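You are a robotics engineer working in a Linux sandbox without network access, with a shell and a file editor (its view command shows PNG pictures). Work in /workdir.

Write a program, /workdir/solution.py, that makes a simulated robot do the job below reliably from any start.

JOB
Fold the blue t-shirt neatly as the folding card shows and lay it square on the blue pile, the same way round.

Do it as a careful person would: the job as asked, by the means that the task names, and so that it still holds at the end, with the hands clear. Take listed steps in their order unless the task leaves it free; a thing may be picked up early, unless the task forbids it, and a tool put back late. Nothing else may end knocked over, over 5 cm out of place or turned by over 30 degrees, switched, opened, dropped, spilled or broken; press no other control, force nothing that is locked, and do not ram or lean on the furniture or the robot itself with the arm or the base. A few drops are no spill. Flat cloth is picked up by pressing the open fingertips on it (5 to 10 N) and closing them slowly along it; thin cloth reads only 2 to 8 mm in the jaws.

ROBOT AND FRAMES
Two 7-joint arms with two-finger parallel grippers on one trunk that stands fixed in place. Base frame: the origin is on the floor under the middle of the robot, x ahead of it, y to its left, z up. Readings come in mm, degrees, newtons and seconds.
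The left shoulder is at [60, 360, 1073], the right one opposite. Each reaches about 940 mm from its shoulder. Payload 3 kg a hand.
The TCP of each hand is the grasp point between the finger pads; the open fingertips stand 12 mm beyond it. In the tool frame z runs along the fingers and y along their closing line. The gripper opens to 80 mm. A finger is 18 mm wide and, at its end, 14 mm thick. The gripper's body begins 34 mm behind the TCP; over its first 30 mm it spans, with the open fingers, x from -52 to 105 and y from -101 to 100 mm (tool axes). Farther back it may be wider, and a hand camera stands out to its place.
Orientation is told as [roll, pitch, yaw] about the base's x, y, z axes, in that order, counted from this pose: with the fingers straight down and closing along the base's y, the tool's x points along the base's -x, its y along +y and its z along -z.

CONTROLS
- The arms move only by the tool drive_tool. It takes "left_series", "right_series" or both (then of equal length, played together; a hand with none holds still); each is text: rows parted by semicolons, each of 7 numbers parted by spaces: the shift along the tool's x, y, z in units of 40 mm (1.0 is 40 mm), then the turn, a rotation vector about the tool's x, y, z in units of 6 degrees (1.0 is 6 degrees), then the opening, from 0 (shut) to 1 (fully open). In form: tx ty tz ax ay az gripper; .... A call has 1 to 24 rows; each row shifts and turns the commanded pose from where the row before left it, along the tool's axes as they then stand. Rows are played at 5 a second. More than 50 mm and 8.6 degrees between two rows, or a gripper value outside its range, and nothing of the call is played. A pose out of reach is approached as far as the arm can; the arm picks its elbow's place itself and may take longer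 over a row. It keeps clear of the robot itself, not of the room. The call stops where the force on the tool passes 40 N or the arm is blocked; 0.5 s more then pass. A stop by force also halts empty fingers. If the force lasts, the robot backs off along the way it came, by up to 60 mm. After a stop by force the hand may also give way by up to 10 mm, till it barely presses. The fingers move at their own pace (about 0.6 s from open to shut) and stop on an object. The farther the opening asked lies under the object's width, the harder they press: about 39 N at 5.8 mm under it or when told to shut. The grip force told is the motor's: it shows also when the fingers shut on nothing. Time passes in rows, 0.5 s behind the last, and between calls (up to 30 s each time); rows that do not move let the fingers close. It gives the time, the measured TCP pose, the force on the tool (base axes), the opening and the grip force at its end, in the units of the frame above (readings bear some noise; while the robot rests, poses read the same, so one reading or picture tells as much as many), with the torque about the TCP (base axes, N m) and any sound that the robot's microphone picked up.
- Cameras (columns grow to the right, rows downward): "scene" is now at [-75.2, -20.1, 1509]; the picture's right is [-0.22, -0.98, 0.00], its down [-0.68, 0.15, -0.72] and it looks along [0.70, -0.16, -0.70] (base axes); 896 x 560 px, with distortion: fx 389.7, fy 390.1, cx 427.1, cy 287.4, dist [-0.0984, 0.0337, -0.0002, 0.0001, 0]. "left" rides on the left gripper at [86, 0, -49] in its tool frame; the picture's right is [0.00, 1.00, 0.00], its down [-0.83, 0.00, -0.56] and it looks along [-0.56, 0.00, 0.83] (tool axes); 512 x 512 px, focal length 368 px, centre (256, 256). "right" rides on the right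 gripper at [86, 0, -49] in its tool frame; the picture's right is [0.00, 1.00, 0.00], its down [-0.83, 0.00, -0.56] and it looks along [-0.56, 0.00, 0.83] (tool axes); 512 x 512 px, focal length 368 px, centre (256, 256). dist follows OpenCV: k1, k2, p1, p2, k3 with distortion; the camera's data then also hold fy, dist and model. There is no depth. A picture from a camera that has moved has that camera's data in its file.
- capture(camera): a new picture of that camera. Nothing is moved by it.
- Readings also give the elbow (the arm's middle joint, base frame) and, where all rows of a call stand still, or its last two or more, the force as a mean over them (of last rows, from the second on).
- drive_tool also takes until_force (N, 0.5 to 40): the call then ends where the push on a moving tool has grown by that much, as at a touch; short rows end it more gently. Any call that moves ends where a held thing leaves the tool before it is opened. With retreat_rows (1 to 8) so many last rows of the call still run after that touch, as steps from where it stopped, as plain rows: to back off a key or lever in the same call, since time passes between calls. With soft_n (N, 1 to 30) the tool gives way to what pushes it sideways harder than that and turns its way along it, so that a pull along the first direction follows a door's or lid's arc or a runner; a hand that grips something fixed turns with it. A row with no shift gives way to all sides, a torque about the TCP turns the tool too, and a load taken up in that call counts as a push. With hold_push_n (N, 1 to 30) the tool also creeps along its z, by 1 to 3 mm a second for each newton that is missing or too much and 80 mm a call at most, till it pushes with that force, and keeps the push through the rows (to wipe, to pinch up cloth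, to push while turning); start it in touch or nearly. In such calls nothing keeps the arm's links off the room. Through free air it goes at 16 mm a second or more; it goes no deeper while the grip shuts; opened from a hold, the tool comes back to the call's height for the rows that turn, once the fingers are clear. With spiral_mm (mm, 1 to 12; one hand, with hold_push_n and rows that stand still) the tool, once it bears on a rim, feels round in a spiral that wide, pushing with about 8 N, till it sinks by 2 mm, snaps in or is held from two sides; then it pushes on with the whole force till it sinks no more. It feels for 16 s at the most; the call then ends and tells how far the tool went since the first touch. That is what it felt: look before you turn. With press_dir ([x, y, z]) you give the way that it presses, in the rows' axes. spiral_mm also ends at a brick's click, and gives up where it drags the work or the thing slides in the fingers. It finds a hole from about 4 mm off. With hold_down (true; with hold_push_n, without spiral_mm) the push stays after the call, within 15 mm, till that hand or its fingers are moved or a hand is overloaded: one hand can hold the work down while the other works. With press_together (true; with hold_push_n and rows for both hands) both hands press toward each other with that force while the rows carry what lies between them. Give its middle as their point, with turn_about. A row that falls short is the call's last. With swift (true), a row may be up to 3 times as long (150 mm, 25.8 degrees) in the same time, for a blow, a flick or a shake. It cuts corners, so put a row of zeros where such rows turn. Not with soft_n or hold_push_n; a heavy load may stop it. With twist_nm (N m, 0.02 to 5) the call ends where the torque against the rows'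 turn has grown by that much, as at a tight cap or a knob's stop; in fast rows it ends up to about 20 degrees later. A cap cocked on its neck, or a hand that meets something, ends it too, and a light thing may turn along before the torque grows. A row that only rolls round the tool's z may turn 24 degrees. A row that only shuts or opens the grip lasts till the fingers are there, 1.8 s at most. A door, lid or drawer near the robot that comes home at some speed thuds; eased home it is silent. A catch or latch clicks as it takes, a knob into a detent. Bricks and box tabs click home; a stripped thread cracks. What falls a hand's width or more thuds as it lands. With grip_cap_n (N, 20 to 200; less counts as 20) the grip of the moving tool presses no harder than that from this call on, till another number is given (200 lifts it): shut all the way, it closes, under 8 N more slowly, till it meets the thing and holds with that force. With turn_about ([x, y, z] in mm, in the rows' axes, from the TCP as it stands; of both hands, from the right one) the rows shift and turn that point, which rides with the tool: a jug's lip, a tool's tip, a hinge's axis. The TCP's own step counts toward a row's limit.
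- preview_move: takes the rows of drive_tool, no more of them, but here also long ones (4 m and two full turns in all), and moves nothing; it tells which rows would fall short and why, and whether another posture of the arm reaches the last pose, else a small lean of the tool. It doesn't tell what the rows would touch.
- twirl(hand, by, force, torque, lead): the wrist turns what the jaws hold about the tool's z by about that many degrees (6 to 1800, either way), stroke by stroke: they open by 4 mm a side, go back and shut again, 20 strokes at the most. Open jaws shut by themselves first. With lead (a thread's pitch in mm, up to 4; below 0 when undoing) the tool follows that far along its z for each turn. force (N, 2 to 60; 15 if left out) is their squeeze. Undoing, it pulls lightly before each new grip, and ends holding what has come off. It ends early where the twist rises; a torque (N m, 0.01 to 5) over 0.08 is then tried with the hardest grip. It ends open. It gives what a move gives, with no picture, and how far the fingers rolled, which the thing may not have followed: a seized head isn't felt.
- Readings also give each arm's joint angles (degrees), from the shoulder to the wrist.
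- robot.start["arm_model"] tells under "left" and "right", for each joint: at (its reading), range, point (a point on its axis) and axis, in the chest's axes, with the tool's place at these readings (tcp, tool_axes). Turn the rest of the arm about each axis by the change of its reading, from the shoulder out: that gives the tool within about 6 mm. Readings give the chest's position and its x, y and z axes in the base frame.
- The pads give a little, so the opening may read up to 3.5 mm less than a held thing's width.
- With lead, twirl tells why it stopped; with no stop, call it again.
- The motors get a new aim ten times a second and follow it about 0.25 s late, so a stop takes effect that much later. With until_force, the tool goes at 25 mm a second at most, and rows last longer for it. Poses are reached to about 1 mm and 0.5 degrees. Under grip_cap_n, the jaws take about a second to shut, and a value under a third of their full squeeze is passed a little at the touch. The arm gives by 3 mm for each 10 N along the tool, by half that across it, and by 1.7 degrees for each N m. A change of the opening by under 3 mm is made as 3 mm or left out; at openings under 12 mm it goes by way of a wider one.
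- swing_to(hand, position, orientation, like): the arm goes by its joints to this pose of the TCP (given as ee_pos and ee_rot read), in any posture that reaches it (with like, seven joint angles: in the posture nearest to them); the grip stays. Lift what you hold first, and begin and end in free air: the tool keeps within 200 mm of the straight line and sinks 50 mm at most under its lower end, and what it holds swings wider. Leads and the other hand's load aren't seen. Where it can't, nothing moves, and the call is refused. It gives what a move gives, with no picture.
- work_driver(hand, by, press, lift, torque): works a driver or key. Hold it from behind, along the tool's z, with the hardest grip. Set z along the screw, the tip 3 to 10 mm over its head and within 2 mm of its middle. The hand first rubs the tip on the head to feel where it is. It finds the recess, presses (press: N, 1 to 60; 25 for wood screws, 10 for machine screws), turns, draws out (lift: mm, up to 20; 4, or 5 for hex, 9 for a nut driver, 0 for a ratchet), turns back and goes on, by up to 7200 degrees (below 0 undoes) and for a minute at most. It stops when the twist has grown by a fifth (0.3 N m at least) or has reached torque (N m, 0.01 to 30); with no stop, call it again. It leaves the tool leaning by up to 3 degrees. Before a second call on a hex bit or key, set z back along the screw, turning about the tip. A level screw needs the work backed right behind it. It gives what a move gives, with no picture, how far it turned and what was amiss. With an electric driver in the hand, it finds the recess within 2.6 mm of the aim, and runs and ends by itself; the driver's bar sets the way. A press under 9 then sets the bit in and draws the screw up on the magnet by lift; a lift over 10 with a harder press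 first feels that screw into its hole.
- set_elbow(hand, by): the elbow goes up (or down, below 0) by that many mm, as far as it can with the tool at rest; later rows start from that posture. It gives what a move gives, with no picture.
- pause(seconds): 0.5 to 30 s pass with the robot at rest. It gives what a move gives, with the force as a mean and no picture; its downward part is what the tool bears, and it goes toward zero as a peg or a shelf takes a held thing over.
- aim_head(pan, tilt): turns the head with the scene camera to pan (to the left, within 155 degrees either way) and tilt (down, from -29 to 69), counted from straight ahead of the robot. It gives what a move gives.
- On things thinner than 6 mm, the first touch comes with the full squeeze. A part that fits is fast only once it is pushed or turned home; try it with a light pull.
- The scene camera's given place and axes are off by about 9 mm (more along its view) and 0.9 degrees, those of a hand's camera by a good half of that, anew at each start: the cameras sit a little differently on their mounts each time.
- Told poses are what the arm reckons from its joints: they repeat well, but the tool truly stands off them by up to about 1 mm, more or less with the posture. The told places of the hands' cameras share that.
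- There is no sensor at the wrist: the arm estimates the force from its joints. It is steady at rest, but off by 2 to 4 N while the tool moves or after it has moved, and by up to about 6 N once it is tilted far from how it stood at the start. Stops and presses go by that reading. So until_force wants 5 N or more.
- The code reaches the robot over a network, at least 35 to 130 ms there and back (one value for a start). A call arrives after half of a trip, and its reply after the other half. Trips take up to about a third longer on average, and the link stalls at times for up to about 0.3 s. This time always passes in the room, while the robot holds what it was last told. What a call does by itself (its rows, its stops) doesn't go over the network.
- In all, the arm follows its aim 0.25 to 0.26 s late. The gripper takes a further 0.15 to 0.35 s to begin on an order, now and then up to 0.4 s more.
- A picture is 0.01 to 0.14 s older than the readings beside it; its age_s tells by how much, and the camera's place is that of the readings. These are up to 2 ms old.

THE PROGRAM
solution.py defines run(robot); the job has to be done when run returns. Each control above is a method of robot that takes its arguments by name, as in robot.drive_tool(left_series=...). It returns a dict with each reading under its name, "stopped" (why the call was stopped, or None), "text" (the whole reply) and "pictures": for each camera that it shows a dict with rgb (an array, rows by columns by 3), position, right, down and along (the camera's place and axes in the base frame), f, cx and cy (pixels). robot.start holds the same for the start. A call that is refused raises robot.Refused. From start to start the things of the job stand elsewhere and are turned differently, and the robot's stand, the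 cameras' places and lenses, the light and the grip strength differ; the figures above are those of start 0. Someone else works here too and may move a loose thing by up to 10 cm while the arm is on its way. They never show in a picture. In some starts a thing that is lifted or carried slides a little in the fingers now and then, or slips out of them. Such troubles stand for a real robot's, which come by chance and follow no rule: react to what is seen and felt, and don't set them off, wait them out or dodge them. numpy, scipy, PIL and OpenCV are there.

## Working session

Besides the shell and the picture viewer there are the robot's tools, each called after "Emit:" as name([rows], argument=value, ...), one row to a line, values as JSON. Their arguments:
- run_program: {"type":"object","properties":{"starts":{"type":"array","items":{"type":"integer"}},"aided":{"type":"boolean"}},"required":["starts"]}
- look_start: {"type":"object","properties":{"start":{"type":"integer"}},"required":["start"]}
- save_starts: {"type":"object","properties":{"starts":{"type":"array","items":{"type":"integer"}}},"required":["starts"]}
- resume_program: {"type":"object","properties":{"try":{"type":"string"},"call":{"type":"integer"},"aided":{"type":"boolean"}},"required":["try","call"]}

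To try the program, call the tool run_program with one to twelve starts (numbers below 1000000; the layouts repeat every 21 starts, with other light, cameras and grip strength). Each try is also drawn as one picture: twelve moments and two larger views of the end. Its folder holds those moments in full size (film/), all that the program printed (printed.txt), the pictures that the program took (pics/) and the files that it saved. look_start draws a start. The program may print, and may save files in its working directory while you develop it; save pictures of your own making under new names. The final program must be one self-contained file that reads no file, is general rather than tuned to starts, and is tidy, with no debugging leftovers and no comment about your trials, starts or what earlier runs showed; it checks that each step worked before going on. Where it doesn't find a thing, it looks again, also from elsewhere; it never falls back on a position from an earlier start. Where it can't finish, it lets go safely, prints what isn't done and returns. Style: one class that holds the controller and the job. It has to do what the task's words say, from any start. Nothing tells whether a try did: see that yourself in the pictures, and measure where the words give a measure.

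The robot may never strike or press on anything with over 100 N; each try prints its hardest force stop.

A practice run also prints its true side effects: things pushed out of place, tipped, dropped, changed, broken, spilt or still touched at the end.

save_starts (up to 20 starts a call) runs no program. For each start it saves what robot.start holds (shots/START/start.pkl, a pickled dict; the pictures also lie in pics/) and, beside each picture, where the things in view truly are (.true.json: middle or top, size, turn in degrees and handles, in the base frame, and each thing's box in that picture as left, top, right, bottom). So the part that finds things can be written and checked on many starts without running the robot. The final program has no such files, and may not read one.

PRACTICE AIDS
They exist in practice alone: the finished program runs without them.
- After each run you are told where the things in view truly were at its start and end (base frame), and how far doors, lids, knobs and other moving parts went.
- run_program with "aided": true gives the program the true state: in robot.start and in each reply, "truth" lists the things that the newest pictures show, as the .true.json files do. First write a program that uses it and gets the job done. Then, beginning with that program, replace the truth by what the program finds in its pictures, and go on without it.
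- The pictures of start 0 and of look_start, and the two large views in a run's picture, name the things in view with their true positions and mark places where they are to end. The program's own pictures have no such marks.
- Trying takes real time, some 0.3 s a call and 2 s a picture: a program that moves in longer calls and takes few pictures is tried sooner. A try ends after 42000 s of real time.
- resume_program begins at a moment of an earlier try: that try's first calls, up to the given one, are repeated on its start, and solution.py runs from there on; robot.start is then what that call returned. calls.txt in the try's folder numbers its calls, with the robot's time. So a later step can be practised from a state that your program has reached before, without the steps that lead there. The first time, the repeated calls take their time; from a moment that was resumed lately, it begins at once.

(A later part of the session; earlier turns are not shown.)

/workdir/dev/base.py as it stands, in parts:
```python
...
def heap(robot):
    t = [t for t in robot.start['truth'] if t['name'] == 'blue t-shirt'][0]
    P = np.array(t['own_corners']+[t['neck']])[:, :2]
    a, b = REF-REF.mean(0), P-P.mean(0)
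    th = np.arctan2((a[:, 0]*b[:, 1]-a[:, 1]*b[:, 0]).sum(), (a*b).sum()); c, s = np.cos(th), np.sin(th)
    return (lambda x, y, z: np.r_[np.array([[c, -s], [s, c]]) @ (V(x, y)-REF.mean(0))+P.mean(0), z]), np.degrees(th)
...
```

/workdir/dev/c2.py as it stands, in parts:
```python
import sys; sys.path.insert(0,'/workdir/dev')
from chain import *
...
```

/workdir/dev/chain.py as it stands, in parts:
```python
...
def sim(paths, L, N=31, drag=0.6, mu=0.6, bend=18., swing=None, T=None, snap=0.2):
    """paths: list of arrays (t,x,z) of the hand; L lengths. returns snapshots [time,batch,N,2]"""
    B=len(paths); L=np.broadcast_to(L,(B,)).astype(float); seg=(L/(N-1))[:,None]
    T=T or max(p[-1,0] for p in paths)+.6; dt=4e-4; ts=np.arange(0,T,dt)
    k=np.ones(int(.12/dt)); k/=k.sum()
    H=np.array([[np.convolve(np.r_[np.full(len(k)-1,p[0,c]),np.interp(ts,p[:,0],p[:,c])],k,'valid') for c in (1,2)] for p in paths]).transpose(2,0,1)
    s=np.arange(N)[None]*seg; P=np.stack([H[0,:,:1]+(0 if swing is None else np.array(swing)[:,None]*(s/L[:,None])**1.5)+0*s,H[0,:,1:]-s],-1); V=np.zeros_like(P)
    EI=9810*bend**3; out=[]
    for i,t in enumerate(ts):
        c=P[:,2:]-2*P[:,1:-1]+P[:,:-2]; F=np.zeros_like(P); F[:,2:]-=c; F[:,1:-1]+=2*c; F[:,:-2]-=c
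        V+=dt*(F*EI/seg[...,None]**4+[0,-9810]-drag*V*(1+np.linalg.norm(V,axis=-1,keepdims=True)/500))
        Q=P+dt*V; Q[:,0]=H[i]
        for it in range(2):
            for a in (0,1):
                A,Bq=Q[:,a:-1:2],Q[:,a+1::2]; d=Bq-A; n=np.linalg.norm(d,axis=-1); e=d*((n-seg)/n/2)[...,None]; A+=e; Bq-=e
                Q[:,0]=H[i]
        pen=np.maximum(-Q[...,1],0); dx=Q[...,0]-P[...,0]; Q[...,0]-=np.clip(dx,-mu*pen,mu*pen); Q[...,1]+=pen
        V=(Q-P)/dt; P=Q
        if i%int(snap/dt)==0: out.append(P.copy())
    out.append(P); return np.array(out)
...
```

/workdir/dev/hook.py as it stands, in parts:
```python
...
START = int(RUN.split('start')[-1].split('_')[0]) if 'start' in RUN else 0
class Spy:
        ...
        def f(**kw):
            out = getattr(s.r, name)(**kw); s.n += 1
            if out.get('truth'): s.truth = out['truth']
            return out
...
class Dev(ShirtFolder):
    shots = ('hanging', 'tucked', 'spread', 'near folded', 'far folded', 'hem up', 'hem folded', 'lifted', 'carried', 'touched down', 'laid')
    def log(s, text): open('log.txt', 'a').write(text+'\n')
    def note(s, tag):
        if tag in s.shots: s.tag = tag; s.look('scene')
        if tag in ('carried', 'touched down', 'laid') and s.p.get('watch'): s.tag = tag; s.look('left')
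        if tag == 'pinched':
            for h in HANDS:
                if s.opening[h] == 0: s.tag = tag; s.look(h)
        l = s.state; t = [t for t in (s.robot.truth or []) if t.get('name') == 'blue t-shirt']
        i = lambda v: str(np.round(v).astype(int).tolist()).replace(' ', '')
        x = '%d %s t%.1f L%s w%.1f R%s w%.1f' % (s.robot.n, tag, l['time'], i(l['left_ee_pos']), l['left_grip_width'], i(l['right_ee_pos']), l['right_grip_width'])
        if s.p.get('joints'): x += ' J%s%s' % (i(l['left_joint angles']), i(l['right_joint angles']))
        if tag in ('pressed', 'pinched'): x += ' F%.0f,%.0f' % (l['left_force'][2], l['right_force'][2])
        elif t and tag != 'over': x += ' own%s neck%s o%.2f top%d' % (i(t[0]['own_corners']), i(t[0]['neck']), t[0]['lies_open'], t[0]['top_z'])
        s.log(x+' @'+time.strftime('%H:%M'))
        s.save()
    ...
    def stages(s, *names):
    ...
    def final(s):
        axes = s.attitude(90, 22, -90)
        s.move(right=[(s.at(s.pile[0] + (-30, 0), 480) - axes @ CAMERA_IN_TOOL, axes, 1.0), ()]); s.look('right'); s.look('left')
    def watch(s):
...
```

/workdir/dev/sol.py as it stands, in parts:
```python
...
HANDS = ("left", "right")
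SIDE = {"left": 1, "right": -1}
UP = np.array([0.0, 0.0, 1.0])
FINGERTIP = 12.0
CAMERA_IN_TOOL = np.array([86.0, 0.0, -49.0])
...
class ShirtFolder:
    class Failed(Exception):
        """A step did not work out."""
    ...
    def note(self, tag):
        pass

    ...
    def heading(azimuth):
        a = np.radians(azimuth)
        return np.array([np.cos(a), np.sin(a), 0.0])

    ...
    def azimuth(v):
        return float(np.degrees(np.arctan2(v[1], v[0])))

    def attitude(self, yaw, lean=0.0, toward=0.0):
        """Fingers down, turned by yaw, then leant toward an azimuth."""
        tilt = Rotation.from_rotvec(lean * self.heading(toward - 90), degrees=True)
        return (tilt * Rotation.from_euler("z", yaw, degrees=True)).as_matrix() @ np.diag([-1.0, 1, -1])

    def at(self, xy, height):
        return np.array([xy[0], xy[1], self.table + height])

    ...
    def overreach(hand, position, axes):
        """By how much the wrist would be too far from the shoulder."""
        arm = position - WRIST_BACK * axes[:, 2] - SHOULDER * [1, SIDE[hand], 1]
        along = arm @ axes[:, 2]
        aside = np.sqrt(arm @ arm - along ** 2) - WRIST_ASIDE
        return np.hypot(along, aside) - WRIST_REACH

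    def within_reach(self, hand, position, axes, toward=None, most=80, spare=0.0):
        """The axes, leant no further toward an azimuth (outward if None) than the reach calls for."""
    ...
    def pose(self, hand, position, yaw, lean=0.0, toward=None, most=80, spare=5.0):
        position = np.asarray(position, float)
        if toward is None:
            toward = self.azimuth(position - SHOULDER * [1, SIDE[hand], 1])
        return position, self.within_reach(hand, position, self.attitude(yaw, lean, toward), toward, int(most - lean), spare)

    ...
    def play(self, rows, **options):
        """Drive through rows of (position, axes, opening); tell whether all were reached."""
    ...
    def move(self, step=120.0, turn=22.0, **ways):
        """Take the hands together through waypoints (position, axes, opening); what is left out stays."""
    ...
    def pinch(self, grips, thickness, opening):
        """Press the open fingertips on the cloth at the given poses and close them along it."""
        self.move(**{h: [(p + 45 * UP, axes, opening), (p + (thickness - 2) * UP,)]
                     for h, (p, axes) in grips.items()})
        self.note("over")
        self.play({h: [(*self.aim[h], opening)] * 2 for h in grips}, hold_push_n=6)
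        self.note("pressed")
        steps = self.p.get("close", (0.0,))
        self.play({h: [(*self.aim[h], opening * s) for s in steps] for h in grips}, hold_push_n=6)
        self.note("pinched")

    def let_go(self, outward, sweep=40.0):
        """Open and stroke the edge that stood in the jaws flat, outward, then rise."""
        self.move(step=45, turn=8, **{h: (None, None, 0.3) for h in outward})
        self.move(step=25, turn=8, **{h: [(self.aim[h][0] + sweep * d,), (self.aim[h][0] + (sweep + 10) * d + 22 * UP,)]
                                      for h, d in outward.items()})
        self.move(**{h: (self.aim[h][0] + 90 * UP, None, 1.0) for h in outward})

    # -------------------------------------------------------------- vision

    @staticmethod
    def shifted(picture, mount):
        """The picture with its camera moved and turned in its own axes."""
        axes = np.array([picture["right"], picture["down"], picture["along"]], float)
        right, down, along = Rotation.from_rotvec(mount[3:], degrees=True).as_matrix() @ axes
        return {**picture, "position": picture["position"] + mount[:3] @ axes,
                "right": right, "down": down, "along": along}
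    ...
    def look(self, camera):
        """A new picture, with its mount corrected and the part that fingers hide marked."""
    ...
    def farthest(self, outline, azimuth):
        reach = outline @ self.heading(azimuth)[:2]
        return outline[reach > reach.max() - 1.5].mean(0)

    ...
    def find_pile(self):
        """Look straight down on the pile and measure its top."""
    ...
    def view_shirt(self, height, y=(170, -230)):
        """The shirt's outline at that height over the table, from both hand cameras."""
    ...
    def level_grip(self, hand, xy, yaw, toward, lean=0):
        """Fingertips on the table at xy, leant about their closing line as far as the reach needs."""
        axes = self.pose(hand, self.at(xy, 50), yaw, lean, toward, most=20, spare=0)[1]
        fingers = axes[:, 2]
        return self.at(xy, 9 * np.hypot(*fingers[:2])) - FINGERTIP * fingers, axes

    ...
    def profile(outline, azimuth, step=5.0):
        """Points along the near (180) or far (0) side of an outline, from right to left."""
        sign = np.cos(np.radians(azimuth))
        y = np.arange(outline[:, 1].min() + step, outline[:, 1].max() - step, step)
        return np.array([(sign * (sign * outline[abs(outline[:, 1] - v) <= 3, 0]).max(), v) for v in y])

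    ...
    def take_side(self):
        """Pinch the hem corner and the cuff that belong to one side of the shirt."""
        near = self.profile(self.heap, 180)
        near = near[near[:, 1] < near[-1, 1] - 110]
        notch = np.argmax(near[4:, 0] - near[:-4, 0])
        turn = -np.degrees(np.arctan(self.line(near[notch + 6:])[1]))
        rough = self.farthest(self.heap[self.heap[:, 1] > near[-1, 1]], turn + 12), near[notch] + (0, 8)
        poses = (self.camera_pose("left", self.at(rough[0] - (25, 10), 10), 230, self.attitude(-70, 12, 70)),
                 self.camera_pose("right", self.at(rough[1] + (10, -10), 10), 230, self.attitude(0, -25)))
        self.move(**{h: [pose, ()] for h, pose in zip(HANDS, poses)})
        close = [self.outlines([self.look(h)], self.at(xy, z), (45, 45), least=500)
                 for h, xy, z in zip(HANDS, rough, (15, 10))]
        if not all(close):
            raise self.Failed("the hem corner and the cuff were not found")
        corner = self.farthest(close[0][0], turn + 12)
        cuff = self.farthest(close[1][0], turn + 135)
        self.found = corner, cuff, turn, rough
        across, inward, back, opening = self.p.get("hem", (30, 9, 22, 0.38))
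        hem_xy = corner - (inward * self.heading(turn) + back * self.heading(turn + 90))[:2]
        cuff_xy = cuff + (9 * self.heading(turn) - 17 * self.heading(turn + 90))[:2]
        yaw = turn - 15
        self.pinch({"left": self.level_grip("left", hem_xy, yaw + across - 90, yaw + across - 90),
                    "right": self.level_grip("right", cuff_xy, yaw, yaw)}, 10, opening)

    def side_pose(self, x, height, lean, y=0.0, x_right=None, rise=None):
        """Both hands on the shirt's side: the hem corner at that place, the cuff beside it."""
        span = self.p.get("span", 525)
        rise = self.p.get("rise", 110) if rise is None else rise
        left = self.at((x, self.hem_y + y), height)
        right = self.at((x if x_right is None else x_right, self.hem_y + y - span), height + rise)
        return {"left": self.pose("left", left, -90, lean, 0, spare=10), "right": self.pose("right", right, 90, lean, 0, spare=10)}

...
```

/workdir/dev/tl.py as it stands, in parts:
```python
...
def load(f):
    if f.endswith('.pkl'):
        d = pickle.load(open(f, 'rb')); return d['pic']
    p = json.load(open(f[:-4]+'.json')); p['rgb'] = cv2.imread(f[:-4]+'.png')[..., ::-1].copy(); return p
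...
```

```bash
cd /workdir
python - <<'E'
s=open('dev/sol.py').read()
a=s.index('    def side_pose('); head=s[:a]
a0=head.index('    def let_go('); a1=head.index('    # -------------------------------------------------------------- vision')
head=head[:a0]+'''    def let_go(self, outward, sweep=40.0):
        """Open, stroke the edge that stood in the jaws flat toward an azimuth, and rise."""
        way = ((0, 0), (sweep / 2, 0), (sweep, 2), (sweep + 10, 24), (sweep + 10, 70), (sweep + 10, 115))
        self.move(step=49, turn=8, **{h: [(self.aim[h][0] + s * self.heading(a) + z * UP, None, 0.3) for s, z in way]
                                      for h, a in outward.items()})

'''+head[a1:]
head=head.replace('''        axes = self.pose(hand, self.at(xy, 50), yaw, lean, toward, most=20, spare=0)[1]
''','''        axes = self.pose(hand, self.at(xy, 20), yaw, lean, toward, most=20, spare=0)[1]
''').replace('self.p.get("hem", (30, 9, 22, 0.38))','self.p.get("hem", (0, 9, 22, 0.38))')
head=head.replace('''        steps = self.p.get("close", (0.0,))
        self.play({h: [(*self.aim[h], opening * s) for s in steps] for h in grips}, hold_push_n=6)
''','''        self.play({h: [(*self.aim[h], 0.0)] for h in grips}, hold_push_n=6)
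''')
tail='''    def side_pose(self, x, height, lean, y=0.0, nearer=0.0, rise=110.0):
        """Both hands on the shirt's side: the hem corner at that place, the cuff nearer and higher."""
        span = np.sqrt(self.p.get("span", 538) ** 2 - nearer ** 2 - rise ** 2)
        span = min(span, 527)
        left = self.at((x, self.hem_y + y), height)
        right = self.at((x - nearer, self.hem_y + y - span), height + rise)
        return {"left": self.pose("left", left, -90, lean, 0, spare=10),
                "right": self.pose("right", right, 90, lean, 0, spare=10)}

    def follow(self, poses, **options):
        return self.move(**{h: [pose[h] for pose in poses] for h in poses[0]}, **options)

    def spread(self):
        """Lift the shirt by its side and lay it face down, from the far side toward the robot."""
        self.hem_y = 250.0
        c = self.centre_x = max(self.edge + 120, 660)
        slide, tilt = self.p.get("slide", 30), self.p.get("tilt", 40)
        first = {h: (self.aim[h][0] + 90 * UP,) for h in HANDS}
        half = {"left": self.pose("left", self.at((700, 190), 330), -80, 15),
                "right": self.pose("right", self.at((640, -250), 400), 50, 15)}
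        hanging = self.side_pose(620, 755 - tilt, 45, -slide, 0, tilt)
        self.follow([first, half, hanging] + [hanging] * self.p.get("rest", 3), step=80)
        self.note("hanging")
        top, low = min(c + 230, 895), self.p.get("low", 550)
        way = [self.side_pose(620, 745 - (tilt + 110) / 2, 45, -slide, 0, (tilt + 110) / 2)]
        way += [self.side_pose(x, 635 + (low - 635) * t, 45 + 15 * t, -slide)
                for x, t in zip(top - np.array([250, 195, 130, 65, 0]), np.linspace(0, 1, 5))]
        way += [self.side_pose(top - 10, low - 50, 57, -slide), self.side_pose(top - 30, low - 100, 52, -slide)]
        rise = 85 + (685 - c) * 1.8
        for t in np.linspace(0.2, 1, 5):
            way.append(self.side_pose(top - 30 + (c - 100 - top) * t, low - 100 + (210 - low) * t, 50 - 40 * t,
                                      -slide * (1 - 0.7 * t), 50 * t ** 2, 110 + (rise - 110) * t))
        way += [self.side_pose(c - 178, 64, 4, 0, c - 178 - 395, rise), self.side_pose(c - 210, 42, 0, 0, c - 210 - 385, rise)]
        self.follow(way, step=140)
        self.note("spread")

    def fold_near_side(self):
        x = self.centre_x - 140
        way = {h: [] for h in HANDS}
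        for angle in (70, 105, 145, 180):
            c, s = np.cos(np.radians(angle)), np.sin(np.radians(angle))
            way["left"].append((self.at((x - 70 * c, self.hem_y), 24 + 45 * s), self.attitude(-90)))
            way["right"].append((self.at((x - 192 * c, self.hem_y - 525), 26 + 125 * s), self.attitude(90 + 35 * angle / 180)))
        self.move(step=70, **way)
        self.let_go({"left": 0, "right": 35})

    def side_line(self, outline, azimuth):
        return self.line(self.profile(outline, azimuth)[12:-3])

    def astride(self, hand, outline, outward, closing, opening):
        """Fingers astride the outline where it sticks out farthest that way, as far out as the hand reaches."""
        yaw = closing - 90 * SIDE[hand]
        for limit in np.arange(outline[:, 0].max(), outline[:, 0].min(), -2):
            xy = self.farthest(outline[outline[:, 0] <= limit], outward) - (40 * opening - 4) * self.heading(closing)[:2]
            grip = self.level_grip(hand, xy, yaw, yaw)
            if self.overreach(hand, grip[0] + 6 * UP, grip[1]) < 0:
                return grip, xy, yaw
        raise self.Failed("the far side is out of reach")

    def flip(self, holds):
        """Carry edges over lines along y. Each hold is (place, yaw, x of the line, height at the end)."""
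        way = {h: [] for h in holds}
        outward = {}
        for h, ((x, y), yaw, line, height) in holds.items():
            turn = -SIDE[h] * min(180 - 2 * abs(yaw), 100)
            outward[h] = yaw + turn - 90 * SIDE[h] + 180 * 0
            outward[h] = yaw + turn + 270 * SIDE[h]
            for angle in (25, 55, 90, 125, 155, 180):
                c, s, t = np.cos(np.radians(angle)), np.sin(np.radians(angle)), angle / 180
                radius = x - line - self.p.get("loop", 12) * t
                point = self.at((line + radius * c, y), 20 + (height - 20) * t + 0.8 * radius * s)
                way[h].append(self.pose(h, point, yaw + turn * t))
        self.move(step=70, **way)
        self.note("flipped")
        self.let_go(outward, 26)

    def fold_far_side(self):
        outline = self.view_shirt(6)
        self.note("viewed")
        near = self.side_line(outline, 180)
        opening = self.p.get("far_open", 0.45)
        closing = self.p.get("closing", 55)
        found = {"left": self.astride("left", outline, 45, closing, opening),
                 "right": self.astride("right", outline, -35, -closing, opening)}
        self.found = near, {h: f[1] for h, f in found.items()}
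        self.pinch({h: f[0] for h, f in found.items()}, 10, opening)
        self.flip({h: (xy, yaw, near[0] + near[1] * xy[1] + self.p.get("width", 280), 30 - 4 * SIDE[h])
                   for h, (_, xy, yaw) in found.items()})

    def fold_far_sleeve(self):
        outline = self.view_shirt(8)
        self.note("viewed")
        near = self.side_line(outline, 180)
        line = near[0] + near[1] * outline[:, 1] + self.p.get("width", 280)
        out = outline[(outline[:, 0] > line) & (outline[:, 1] < outline[:, 1].max() - 300)]
        if not len(out) or (outline[:, 0] - line)[outline[:, 1] < outline[:, 1].max() - 300].max() < 18:
            return
        grip, xy, yaw = self.astride("right", out, -5, -self.p.get("cuff_closing", 35), 0.45)
        self.found = near, xy
        self.pinch({"right": grip}, 10, 0.45)
        self.flip({"right": (xy, yaw, near[0] + near[1] * xy[1] + self.p.get("width", 280) - self.p.get("pivot", 65), 38)})

    def end_pose(self, xs, y, height, aloft=1.0):
        """Both hands on an edge that runs along x, the near one leant back from under the far one's arm."""
        poses = {}
        for h, x in xs.items():
            lean = (20 if x == min(xs.values()) else 0, -SIDE[h] * 14 * aloft)
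            position = self.at((x, y), height)
            poses[h] = position, self.within_reach(h, position, self.attitude(0, np.hypot(*lean), self.azimuth(lean)), spare=5)
        return poses

    def take_end(self, outline, side, far_hand, thickness, opening):
        """Pinch both corners of the left (1) or right (-1) end; returns their x for each hand, and y."""
        end = side * (side * outline[:, 1]).max()
        part = outline[abs(outline[:, 1] - end + 85 * side) < 55]
        middle = (part[:, 0].min() + part[:, 0].max()) / 2
        near, far = np.median(part[part[:, 0] < middle, 0]), np.median(part[part[:, 0] > middle, 0])
        near_hand = HANDS[far_hand == "left"]
        xs = {near_hand: max(near + 16, self.edge + 10)}
        xs[far_hand] = max(far - 16, xs[near_hand] + 228)
        ys = {h: side * (side * outline[abs(outline[:, 0] - x) < 9, 1]).max() - side * (40 * opening - 4) for h, x in xs.items()}
        self.found = near, far, xs, ys
        grips = {h: self.level_grip(h, (xs[h], ys[h]), 0, 0, 20 * (h == near_hand)) for h in HANDS}
        self.pinch(grips, thickness, opening)
        return {h: xs[h] - 4 * (h == near_hand) for h in HANDS}, np.mean(list(ys.values()))

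    def fold_hem(self):
        outline = self.view_shirt(8)
        self.note("viewed")
        xs, y = self.take_end(outline, 1, "left", 12, self.p.get("hem_open", 0.55))
        self.follow([self.end_pose(xs, y, 70, 0.4), self.end_pose(xs, y, 200), self.end_pose(xs, y, 365)], step=70)
        self.note("hem up")
        end = y - self.p.get("hem_travel", 300)
        way = ((y + 7, 290, 1), (y + 3, 215, 1), (y - 40, 195, 1), (y - 125, 150, 1), (end + 95, 95, 0.7), (end + 30, 55, 0.3), (end, 40, 0))
        self.follow([self.end_pose(xs, *point) for point in way], step=60)
        self.note("hem folded")
        self.let_go({h: -90 for h in HANDS}, 30)

    def turn_over(self):
        """Lift the packet by its fold and lay it down on its other face."""
        outline = self.view_shirt(14, (150, -150))
        self.note("viewed")
        xs, y = self.take_end(outline, 1, "left", 18, self.p.get("fold_open", 0.6))
        way = ((y, 70, 0.4), (y + 20, 170, 1), (290, 330, 1), (330, 385, 1), (340, 405, 1), (340, 405, 1))
        self.follow([self.end_pose(xs, *point) for point in way], step=50)
        self.note("lifted")
        way = ((335, 395, 1), (310, 360, 1), (265, 305, 1), (170, 200, 1), (70, 100, 0.8), (15, 55, 0.3), (-15, 34, 0))
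        self.follow([self.end_pose(xs, *point) for point in way], step=60)
        self.note("laid")
        self.let_go({h: -90 for h in HANDS}, 30)

    def fetch_pile(self):
        """Press on the pile and slide it to where both hands reach over it."""
        self.move(left=((500, 450, 1100), self.attitude(0)), right=(None,))
        self.find_pile()
        self.home = self.pile
        start, goal = self.pile[0], np.array([max(self.edge + 85, 610), self.p.get("pile_y", -240)])
        top = self.pile_top + FINGERTIP - self.table
        self.move(right=[(self.at(start, top + 60), self.attitude(45), 1.0), (self.at(start, top + 8),)])
        self.play({"right": [(*self.aim["right"], 1.0)] * 3}, hold_push_n=self.p.get("press", 10))
        self.note("pressed")
        self.move(right=(self.aim["right"][0] + (*(goal - start), 0),), step=35, turn=8, hold_push_n=self.p.get("press", 10))
        self.note("dragged")
        self.move(right=(self.aim["right"][0] + 100 * UP,))
        self.pile = goal, *self.pile[1:]
        self.find_pile()
        self.found = self.home, self.pile

    def lay_on_pile(self):
        outline = self.view_shirt(14, (260, 0))
        self.note("viewed")
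        length = np.ptp(outline[:, 1])
        xs, y = self.take_end(outline, -1, "right", 18, self.p.get("fold_open", 0.6))
        self.follow([self.end_pose(xs, *point) for point in ((y, 70, 0.4), (y + 20, 200, 1), (y + 40, 330, 1), (y + 30, 440, 1))], step=55)
        self.note("lifted")
        centre, turn = self.pile[:2]
        along, half = self.heading(turn), (xs["right"] - xs["left"]) / 2
        centre = np.array([*centre, self.pile_top]) + self.heading(turn + 90) * self.p.get("aside", 0)

        def both(middle, yaw, lean):
            return {h: self.pose(h, middle + SIDE[h] * half * self.heading(yaw + 90), yaw - 90 * SIDE[h] * 0, lean, yaw) for h in HANDS}

        def both(middle, swung, lean=0.0):
            yaw = turn * swung / 90 - swung
            return {h: self.pose(h, middle - SIDE[h] * half * self.heading(yaw), yaw, lean, turn) for h in HANDS}

        start = self.at((xs["left"] + half, y + 30), 440)
        over = centre + 400 * UP
        self.follow([both(start + (over - start) * t, 90 * t, 20) for t in (0.33, 0.67, 1)], step=45)
        self.note("carried")
        way = ((45, 400, 25), (100, 398, 30), (160, 392, 35), (175, 370, 35), (150, 325, 35), (100, 265, 30),
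               (0, 170, 20), (-100, 80, 10), (-150, 45, 5), (-172, 30, 0))
        self.follow([both(centre + s * along + z * UP, 90, lean) for s, z, lean in way], step=70)
        self.note("laid")
        self.let_go({h: turn + 180 for h in HANDS}, 30)

    def return_pile(self):
        """Push the pile back by its left side to where it was found."""
        self.move(left=((500, 450, 1100), self.attitude(0)), right=(None,))
        centre, turn, _, width = self.pile
        side = -self.heading(turn + 90)
        axes = self.attitude(turn - 90, self.p.get("push_lean", 30), turn - 90)
        axes = self.attitude(turn + 90, self.p.get("push_lean", 30), turn - 90)
        tips = self.at(centre, 12) - width / 2 * side - FINGERTIP * axes[:, 2]
        self.move(right=[(tips - 35 * side + 120 * UP, axes, 1.0), (tips - 35 * side,)])
        self.note("beside")
        end = tips + (*(self.home[0] - centre), 0) - 8 * side
        self.move(right=[(tips - 8 * side,), (end,)], step=30, turn=8)
        self.note("pushed")
        self.move(right=[(end - 35 * side,), (end - 45 * side + 150 * UP,)])
        self.pile = self.home
'''
tail=tail.replace('''            outward[h] = yaw + turn - 90 * SIDE[h] + 180 * 0
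''','').replace('''        def both(middle, yaw, lean):
            return {h: self.pose(h, middle + SIDE[h] * half * self.heading(yaw + 90), yaw - 90 * SIDE[h] * 0, lean, yaw) for h in HANDS}

''','').replace('''        axes = self.attitude(turn - 90, self.p.get("push_lean", 30), turn - 90)
''','')
open('dev/sol.py','w').write(head+tail)
E
sed -n '/def find_pile/,/def view_shirt/p' dev/sol.py | head -5
```

```text
    def find_pile(self):
        """Look straight down on the pile and measure its top."""
        axes = self.attitude(90, 22, -90)
        pictures = []
        for aside in (-70, 0):
```

```bash
cd /workdir; cat > dev/c3.py <<'E'
import sys; sys.path.insert(0,'/workdir/dev')
from chain import *
import itertools
def path(rows,ts=1): r=np.array(rows,float); return np.c_[np.arange(len(r))*.2*ts,r]
tail=[(35,235),(-15,180),(-65,125),(-110,80),(-150,45),(-172,30)]
C={'a':[(0,410),(30,410),(70,410),(110,410),(150,410),(148,398),(132,370),(105,325),(72,280)]+tail,
   'b':[(0,410),(30,410),(70,410),(110,410),(150,405),(148,385),(132,350),(105,315),(72,275)]+tail,
   'c':[(0,410),(20,410),(50,410),(85,410),(120,410),(150,410),(170,405),(168,390),(150,360),(118,320),(78,280)]+tail,
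   'd':[(0,410),(20,410),(55,410),(95,410),(135,410),(165,410),(185,405),(190,395),(180,370),(155,335),(120,300),(80,265)]+tail}
P=[];Ls=[];sw=[];lab=[]
var=list(itertools.product((345,360,375),((1,0),(1,25),(1,-25),(1.25,0))))
for k,r in C.items():
  for L,(ts,s0) in var: P.append(path(r,ts)); Ls.append(L); sw.append(s0)
S=sim(P,np.array(Ls),swing=sw,snap=9,N=21)[-1].reshape(len(C),len(var),-1,2)
for k,s in zip(C,S): print(k,'tip-ideal',(s[:,-1,0]-(np.array([v[0] for v in var])-172-10)).round(),'tuck',(s[:,:,0].max(1)-s[:,-1,0]).round())
# turn over: lift-drag, coordinates y
print('turn over')
def lift(v): 
    return [(-170,12)]
import chain
E
python dev/c3.py
cat > dev/c4.py <<'E'
import sys; sys.path.insert(0,'/workdir/dev')
import chain, itertools, inspect
from chain import *
src=inspect.getsource(sim).replace("V=np.zeros_like(P)","V=np.zeros_like(P); P=np.stack([H[0,:,:1]-np.maximum(s-12,0)*.999,np.maximum(H[0,:,1:]-s,0)],-1)")
exec(src)
def path(rows,ts=1): r=np.array(rows,float); return np.c_[np.arange(len(r))*.2*ts,r]
up=[(190,20),(190,60),(195,105),(205,150),(220,195),(240,240),(265,285),(290,325)]
tail=[(225,262),(180,215),(135,168),(90,122),(50,84),(15,55),(-15,34)]
C={'a':up+[(315,360),(335,390),(340,405),(340,405),(340,405),(340,405),(340,405),(340,405),(335,395),(310,360),(268,310)]+tail,
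   'b':up+[(312,360),(328,390),(335,405),(332,400),(320,375),(298,340),(265,302)]+tail,
   'c':up+[(312,360),(328,390),(335,405),(335,405),(332,395),(320,370),(298,338),(265,302)]+tail,
   'd':up+[(312,360),(328,390),(335,405),(330,385),(312,350),(272,305)]+tail,
   'e':up+[(315,352),(338,368),(350,380),(352,392),(348,400),(335,385),(308,350),(270,307)]+tail,
   }
P=[];Ls=[];lab=[]
var=list(itertools.product((345,360,375),(1,1.25)))
for k,r in C.items():
  for L,ts in var: P.append(path(r,ts)); Ls.append(L); lab.append(f'{k} {L} {ts}')
for mu in (.4,.7):
  S=sim(P,np.array(Ls),N=21,mu=mu); s=S[-1].reshape(len(C),len(var),-1,2)
  for k,s in zip(C,s): print(mu,k,'tip-ideal',(s[:,-1,0]-(np.array([v[0] for v in var])-15-10)).round(),'tuck',(s[:,:,0].max(1)-s[:,-1,0]).round())
E
python dev/c4.py
```

```text
a tip-ideal [-57. -52. -45. -65. -30. -33. -32. -70. -19. -22. -19. -73.] tuck [0. 0. 0. 0. 0. 0. 0. 0. 0. 0. 0. 0.]
b tip-ideal [-15. -18. -14. -36.  -5.  -9.  -3. -25.  -9.  -6. -15. -23.] tuck [0. 0. 0. 0. 0. 0. 0. 0. 0. 0. 0. 0.]
c tip-ideal [ -6. -32.  -4. -19.  -7. -17.   1. -16. -31. -35. -27. -10.] tuck [0. 0. 0. 0. 0. 0. 0. 0. 0. 0. 0. 0.]
d tip-ideal [  1.   1.   1.   2. -35. -35. -35.  -0. -10. -22.   2.   3.] tuck [ 0.  0.  0.  0. 18. 18. 18.  0.  0.  0.  0.  0.]
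turn over
0.4 a tip-ideal [-10.  -0. -15.  -2.  -9. -38.] tuck [0. 0. 0. 0. 0. 0.]
0.4 b tip-ideal [-39. -36. -30. -11. -29. -77.] tuck [17. 17.  0.  0.  0. 38.]
0.4 c tip-ideal [ -34.  -11.  -35.  -36. -113.  -40.] tuck [17.  0. 18. 18. 56. 19.]
0.4 d tip-ideal [-34.   1. -73. -13.  -0. -18.] tuck [17.  0.  0.  0.  0.  0.]
0.4 e tip-ideal [-34. -10. -11. -37. -38. -41.] tuck [17.  0.  0. 18. 19. 19.]
0.7 a tip-ideal [ -7.   2. -72.   3. -11. -37.] tuck [ 0.  0. 18.  0.  0.  0.]
0.7 b tip-ideal [ -32.  -34. -105.  -21.  -35. -111.] tuck [17. 17. 54.  0.  0. 56.]
0.7 c tip-ideal [ -35.   -6.  -33.  -35. -112.  -75.] tuck [17.  0. 18. 18. 56. 38.]
0.7 d tip-ideal [-68.  -2. -70. -26.  -5. -18.] tuck [35.  0.  0.  0.  0.  0.]
0.7 e tip-ideal [-35.  -5.  -7. -36. -75. -30.] tuck [17.  0.  0. 18. 37.  0.]
```

```bash
cd /workdir; cat > dev/c3.py <<'E'
import sys; sys.path.insert(0,'/workdir/dev')
from chain import *
import itertools
def path(rows,ts=1): r=np.array(rows,float); return np.c_[np.arange(len(r))*.2*ts,r]
def rows(top,v,h,d1,d2,b):
    xs=[top-v*i for i in range(9)][::-1]; xs=[0]+[x for x in xs if x>8]
    r=[(x,410+(h-410)*i/(len(xs)-1)) for i,x in enumerate(xs)]
    r+=[(top-b,h-d1),(top-2*b-12,h-d1-d2)]; x,z=r[-1]
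    r+=[(x+(-110-x)*t/6,z+(80-z)*t/6) for t in range(1,7)]
    return r+[(-150,45),(-172,30)]
keys=list(itertools.product((200,),(25,35,50),(385,400,415),(10,20,35),(25,45),(0,10,25)))
P=[];Ls=[];sw=[]
var=list(itertools.product((350,370),((1,0),(1,25),(1,-25),(1.3,0))))
for k in keys:
  for L,(ts,s0) in var: P.append(path(rows(*k),ts)); Ls.append(L); sw.append(s0)
S=sim(P,np.array(Ls),swing=sw,snap=9,N=21)[-1].reshape(len(keys),len(var),-1,2)
out=[]
for k,s in zip(keys,S):
    e=s[:,-1,0]-(np.array([v[0] for v in var])-172-10); out.append((np.abs(e).mean()+np.abs(e).max(),k,e.round(),(s[:,:,0].max(1)-s[:,-1,0]).round()))
for o in sorted(out,key=lambda o:o[0])[:24]: print(*o[1:])
E
python dev/c3.py
```

```text
(200, 50, 400, 20, 45, 10) [1. 1. 1. 1. 1. 1. 1. 2.] [0. 0. 0. 0. 0. 0. 0. 0.]
(200, 50, 415, 35, 45, 10) [1. 2. 1. 1. 1. 1. 1. 2.] [0. 0. 0. 0. 0. 0. 0. 0.]
(200, 50, 415, 20, 45, 0) [1. 1. 1. 2. 1. 2. 1. 1.] [0. 0. 0. 0. 0. 0. 0. 0.]
(200, 50, 385, 10, 25, 0) [1. 1. 1. 2. 2. 2. 1. 2.] [0. 0. 0. 0. 0. 0. 0. 0.]
(200, 50, 400, 10, 45, 0) [1. 1. 1. 1. 2. 2. 1. 1.] [0. 0. 0. 0. 0. 0. 0. 0.]
(200, 25, 400, 35, 45, 25) [2. 2. 2. 1. 1. 1. 1. 2.] [0. 0. 0. 0. 0. 0. 0. 0.]
(200, 50, 385, 10, 45, 10) [1. 1. 2. 2. 1. 1. 2. 2.] [0. 0. 0. 0. 0. 0. 0. 0.]
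(200, 25, 385, 20, 25, 25) [1. 2. 1. 2. 1. 1. 1. 2.] [0. 0. 0. 0. 0. 0. 0. 0.]
(200, 25, 400, 20, 25, 0) [1. 1. 2. 3. 1. 2. 2. 2.] [0. 0. 0. 0. 0. 0. 0. 0.]
(200, 25, 415, 35, 25, 0) [1. 1. 2. 3. 1. 2. 1. 2.] [0. 0. 0. 0. 0. 0. 0. 0.]
(200, 25, 415, 20, 45, 10) [2. 2. 2. 2. 1. 1. 2. 2.] [0. 0. 0. 0. 0. 0. 0. 0.]
(200, 25, 385, 10, 25, 10) [2. 2. 2. 2. 2. 1. 3. 2.] [0. 0. 0. 0. 0. 0. 0. 0.]
(200, 25, 415, 20, 45, 0) [1. 1. 1. 2. 1. 2. 2. 3.] [0. 0. 0. 0. 0. 0. 0. 0.]
(200, 50, 415, 35, 45, 0) [3. 2. 3. 3. 1. 2. 1. 1.] [0. 0. 0. 0. 0. 0. 0. 0.]
(200, 25, 400, 35, 25, 25) [2. 3. 2. 3. 1. 1. 3. 2.] [0. 0. 0. 0. 0. 0. 0. 0.]
(200, 35, 415, 20, 45, 0) [1. 1. 1. 2. 3. 2. 1. 3.] [0. 0. 0. 0. 0. 0. 0. 0.]
(200, 25, 385, 10, 45, 10) [3. 3. 1. 1. 2. 3. 2. 2.] [0. 0. 0. 0. 0. 0. 0. 0.]
(200, 50, 400, 20, 25, 10) [ 1.  1.  1. -2.  3.  3.  3.  2.] [0. 0. 0. 0. 0. 0. 0. 0.]
(200, 35, 415, 20, 45, 10) [2. 2. 2. 2. 2. 3. 1. 2.] [0. 0. 0. 0. 0. 0. 0. 0.]
(200, 50, 400, 10, 45, 10) [2. 3. 2. 2. 2. 2. 1. 2.] [0. 0. 0. 0. 0. 0. 0. 0.]
(200, 50, 400, 20, 45, 0) [3. 3. 3. 3. 1. 2. 1. 1.] [0. 0. 0. 0. 0. 0. 0. 0.]
(200, 50, 400, 20, 45, 25) [ 3. -3.  1.  1.  2.  3.  2.  3.] [0. 0. 0. 0. 0. 0. 0. 0.]
(200, 35, 400, 10, 45, 0) [2. 1. 2. 1. 1. 1. 1. 4.] [0. 0. 0. 0. 0. 0. 0. 0.]
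(200, 25, 415, 35, 45, 10) [1. 1. 1. 2. 2. 2. 1. 4.] [0. 0. 0. 0. 0. 0. 0. 0.]
```

```bash
cd /workdir; python - <<'E'
s=open('dev/sol.py').read()
s=s.replace('''        way = ((45, 400, 25), (100, 398, 30), (160, 392, 35), (175, 370, 35), (150, 325, 35), (100, 265, 30),
               (0, 170, 20), (-100, 80, 10), (-150, 45, 5), (-172, 30, 0))
        self.follow([both(centre + s * along + z * UP, 90, lean) for s, z, lean in way], step=70)
''','''        way = [(s, 400 + (200 - s) / 20, 20 + s / 10) for s in range(40, 201, 40)] + [(192, 380, 40)]
        way += [(172 - 282 * t, 340 - 260 * t, 40 - 32 * t) for t in np.linspace(0, 1, 7)] + [(-150, 45, 4), (-172, 32, 0)]
        self.follow([both(centre + s * along + z * UP, 90, lean) for s, z, lean in way], step=140)
''').replace('over = centre + 400 * UP','over = centre + 410 * UP').replace('max(self.edge + 85, 610), self.p.get("pile_y", -240)','max(self.edge + 70, 595), self.p.get("pile_y", -275)')
s=s.replace('''        way = ((y, 70, 0.4), (y + 20, 170, 1), (290, 330, 1), (330, 385, 1), (340, 405, 1), (340, 405, 1))
''','''        way = ((y, 65, 0.4), (y + 50, 140, 1), (345, 290, 1), (360, 330, 1), (365, 360, 1), (365, 385, 1), (365, 400, 1), (365, 400, 1))
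''').replace('''        way = ((335, 395, 1), (310, 360, 1), (265, 305, 1), (170, 200, 1), (70, 100, 0.8), (15, 55, 0.3), (-15, 34, 0))
''','''        way = ((358, 392, 1), (335, 360, 1), (295, 315, 1), (170, 200, 1), (50, 100, 0.8), (-5, 55, 0.3), (-35, 34, 0))
''')
open('dev/sol.py','w').write(s)
h=open('dev/hook.py').read()
h=h.replace("shots = ('hanging', 'tucked', 'spread', 'near folded', 'far folded', 'hem up', 'hem folded', 'lifted', 'carried', 'touched down', 'laid')","shots = ('hanging', 'hem up', 'lifted', 'carried', 'laid', 'pushed')")
h=h.replace("""        axes = s.attitude(90, 22, -90)
        s.move(right=[(s.at(s.pile[0] + (-30, 0), 480) - axes @ CAMERA_IN_TOOL, axes, 1.0), ()]); s.look('right'); s.look('left')""","""        for lean, z in ((22, 480), (-20, 200)):
            axes = s.attitude(90, lean, -90) if lean > 0 else s.attitude(90, 20, 90) 
            eye = s.at(s.pile[0] + (-30, 0), z) if lean > 0 else s.at(s.pile[0] + (-60, -330), z)
            if lean < 0: axes = s.attitude(0, 25, 0); eye = s.at(s.pile[0] + (-380, 0), 200)
            s.move(right=[(eye - axes @ CAMERA_IN_TOOL, axes, 1.0), ()]); s.look('right')""")
h=h.replace("""        s.log(x+' @'""","""        if tag in ('dragged', 'pushed', '== fetch_pile', '== return_pile', '== final', '== find_pile', '== lay_on_pile'):
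            x += ' F%s ' % i(l['right_force']) + ' '.join('%s%s/%s' % (t['name'][:12], i(t.get('centre', t.get('top', t.get('middle', 0)))), t.get('turn')) for t in (s.robot.truth or []) if t.get('name') != 'blue t-shirt')
        s.log(x+' @'""")
open('dev/hook.py','w').write(h)
E
python - <<'E'
import json,glob
print(json.dumps(json.load(open(glob.glob('/workdir/shots/0/pics/*scene.true.json')[0])))[:1800])
E
cat > dev/r5.py <<'E'
def run(robot):
    s = Dev(Spy(robot)); s.shots=('pushed','hem up','lifted','carried'); s.p['joints']=1
    def poly(P):
        P=np.array(P,float); return np.concatenate([np.linspace(a,b,int(np.linalg.norm(b-a))) for a,b in zip(P,np.roll(P,-1,0))])
    def view(height,y=(170,-230)):
        axes = s.attitude(0, -8)
        s.move(**{h: [(s.at((s.edge + 30, v), 440-D) - axes @ CAMERA_IN_TOOL, axes, 1.0), ()] for h, v in zip(HANDS, y)})
        n=s.centre_x-140
        if s.stage=='foldfarside': return poly([(n,275),(n+368,275),(n+385,-150),(n+365,-305),(n+215,-385),(n,-350)])
        if s.stage=='foldfarsleeve': return poly([(n,275),(n+280,275),(n+280,-150),(n+345,-240),(n+280,-330),(n+280,-385),(n,-385)])
        if s.stage=='foldhem': return poly([(n,275),(n+280,275),(n+280,-385),(n,-385)])
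        if s.stage=='turnover': return poly([(n,210),(n+280,210),(n+280,-155),(n,-155)])
        return poly([(n,310),(n+280,310),(n+280,-55),(n,-55)])
    def nopinch(grips,thickness,opening):
        s.move(**{h: [(p + 45 * UP, axes, opening), (p + 6 * UP,)] for h, (p, axes) in grips.items()}); s.note('pinch')
        s.log('  pinch '+str({h:(g[0].round().tolist(),int(np.degrees(np.arccos(min(1,-g[1][2,2]))))) for h,g in grips.items()}))
    s.pinch=nopinch; s.save=lambda:0; s.view_shirt=view; D=60
    s.stages('survey','calibrate','find_front_edge','find_pile')
    t=s.table
    def lifted(grips,*a):
        s.table=t+D; s.pinch=nopinch; nopinch({h:(p+D*UP,a_) for h,(p,a_) in grips.items()},*a)
    s.pinch=lifted
    s.stages('take_side')
    s.stages('spread','fold_near_side','fold_far_side','fold_far_sleeve','fold_hem','turn_over')
    keep=s.pile,s.pile_top; s.pile=(np.array([max(s.edge+70,595),-275.]),*s.pile[1:]); s.pile_top+=D-20
    s.stages('lay_on_pile')
    s.pile,s.pile_top=keep; s.table=t; s.p.update(pile_y=s.heap[:,1].min()-175, press=[10,7,14][START%3], push_lean=[30,20][START%2])
    s.stages('fetch_pile','return_pile','final')
E
cat dev/sol.py dev/hook.py dev/r5.py > solution.py; python -c "import solution"
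```

```text
{"time_s": 0.0, "things": [{"name": "blue t-shirt", "centre": [755.0, -169.0, 755.0], "corners": [[801.0, -419.0, 760.0], [802.0, 121.0, 744.0], [608.0, 72.0, 756.0], [726.0, -424.0, 751.0]], "top_z": 796.0, "own_corners": [[814.0, 105.0, 755.0], [786.0, 92.0, 742.0], [859.0, -56.0, 771.0], [624.0, -208.0, 751.0]], "lies_open": 0.32, "neck": [786.0, -319.0, 747.0], "box": [309, 245, 497, 328]}]}
```

Emit:
run_program(starts=[3,7,8], aided=true)

```text
start 3: the program ran to its end; ended at 103 s after 65 calls; force stops 1, the hardest at 40 N; side effects: none; picture: runs/018_start3/film.png
truly, at the start (base frame, mm): blue t-shirt middle [777.0, -188.0, 755.0], its own corners (two of the hem, then the upper outer ends) [[853.0, 82.0, 755.0], [824.0, 71.0, 742.0], [888.0, -82.0, 771.0], [644.0, -219.0, 751.0]], the middle of its top edge [799.0, -340.0, 747.0], 32% lying open
truly, at the end (base frame, mm): blue t-shirt middle [777.0, -188.0, 755.0], its own corners (two of the hem, then the upper outer ends) [[853.0, 82.0, 755.0], [824.0, 71.0, 742.0], [888.0, -82.0, 771.0], [644.0, -219.0, 751.0]], the middle of its top edge [799.0, -340.0, 747.0], 32% lying open; folded blue t-shirt middle [780.0, -671.0, 769.0], turned -89.0 degrees; folded blue t-shirt middle [786.0, -679.0, 749.0], turned -92.0 degrees

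start 7: the program ran to its end; ended at 118 s after 82 calls; force stops 0; side effects: none; picture: runs/018_start7/film.png
truly, at the start (base frame, mm): blue t-shirt middle [676.0, -253.0, 755.0], its own corners (two of the hem, then the upper outer ends) [[750.0, 17.0, 755.0], [721.0, 6.0, 742.0], [786.0, -146.0, 771.0], [543.0, -285.0, 751.0]], the middle of its top edge [698.0, -404.0, 747.0], 32% lying open
truly, at the end (base frame, mm): blue t-shirt middle [675.0, -253.0, 755.0], its own corners (two of the hem, then the upper outer ends) [[750.0, 17.0, 755.0], [721.0, 6.0, 742.0], [786.0, -146.0, 771.0], [543.0, -285.0, 751.0]], the middle of its top edge [698.0, -404.0, 747.0], 32% lying open; folded blue t-shirt middle [716.0, -701.0, 769.0], turned -91.0 degrees; folded blue t-shirt middle [722.0, -708.0, 749.0], turned -92.0 degrees

start 8: the program ran to its end; ended at 124 s after 82 calls; force stops 1, the hardest at 40 N; side effects: gown pile was pushed out of place; picture: runs/018_start8/film.png
truly, at the start (base frame, mm): blue t-shirt middle [745.0, -171.0, 755.0], its own corners (two of the hem, then the upper outer ends) [[782.0, 107.0, 755.0], [755.0, 92.0, 742.0], [840.0, -50.0, 771.0], [618.0, -221.0, 751.0]], the middle of its top edge [788.0, -318.0, 747.0], 32% lying open
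truly, at the end (base frame, mm): blue t-shirt middle [745.0, -171.0, 755.0], its own corners (two of the hem, then the upper outer ends) [[782.0, 107.0, 755.0], [755.0, 92.0, 742.0], [840.0, -50.0, 771.0], [618.0, -221.0, 751.0]], the middle of its top edge [788.0, -318.0, 747.0], 32% lying open; folded blue t-shirt middle [663.0, -648.0, 769.0], turned -105.0 degrees; folded blue t-shirt middle [659.0, -646.0, 749.0], turned -102.0 degrees
```

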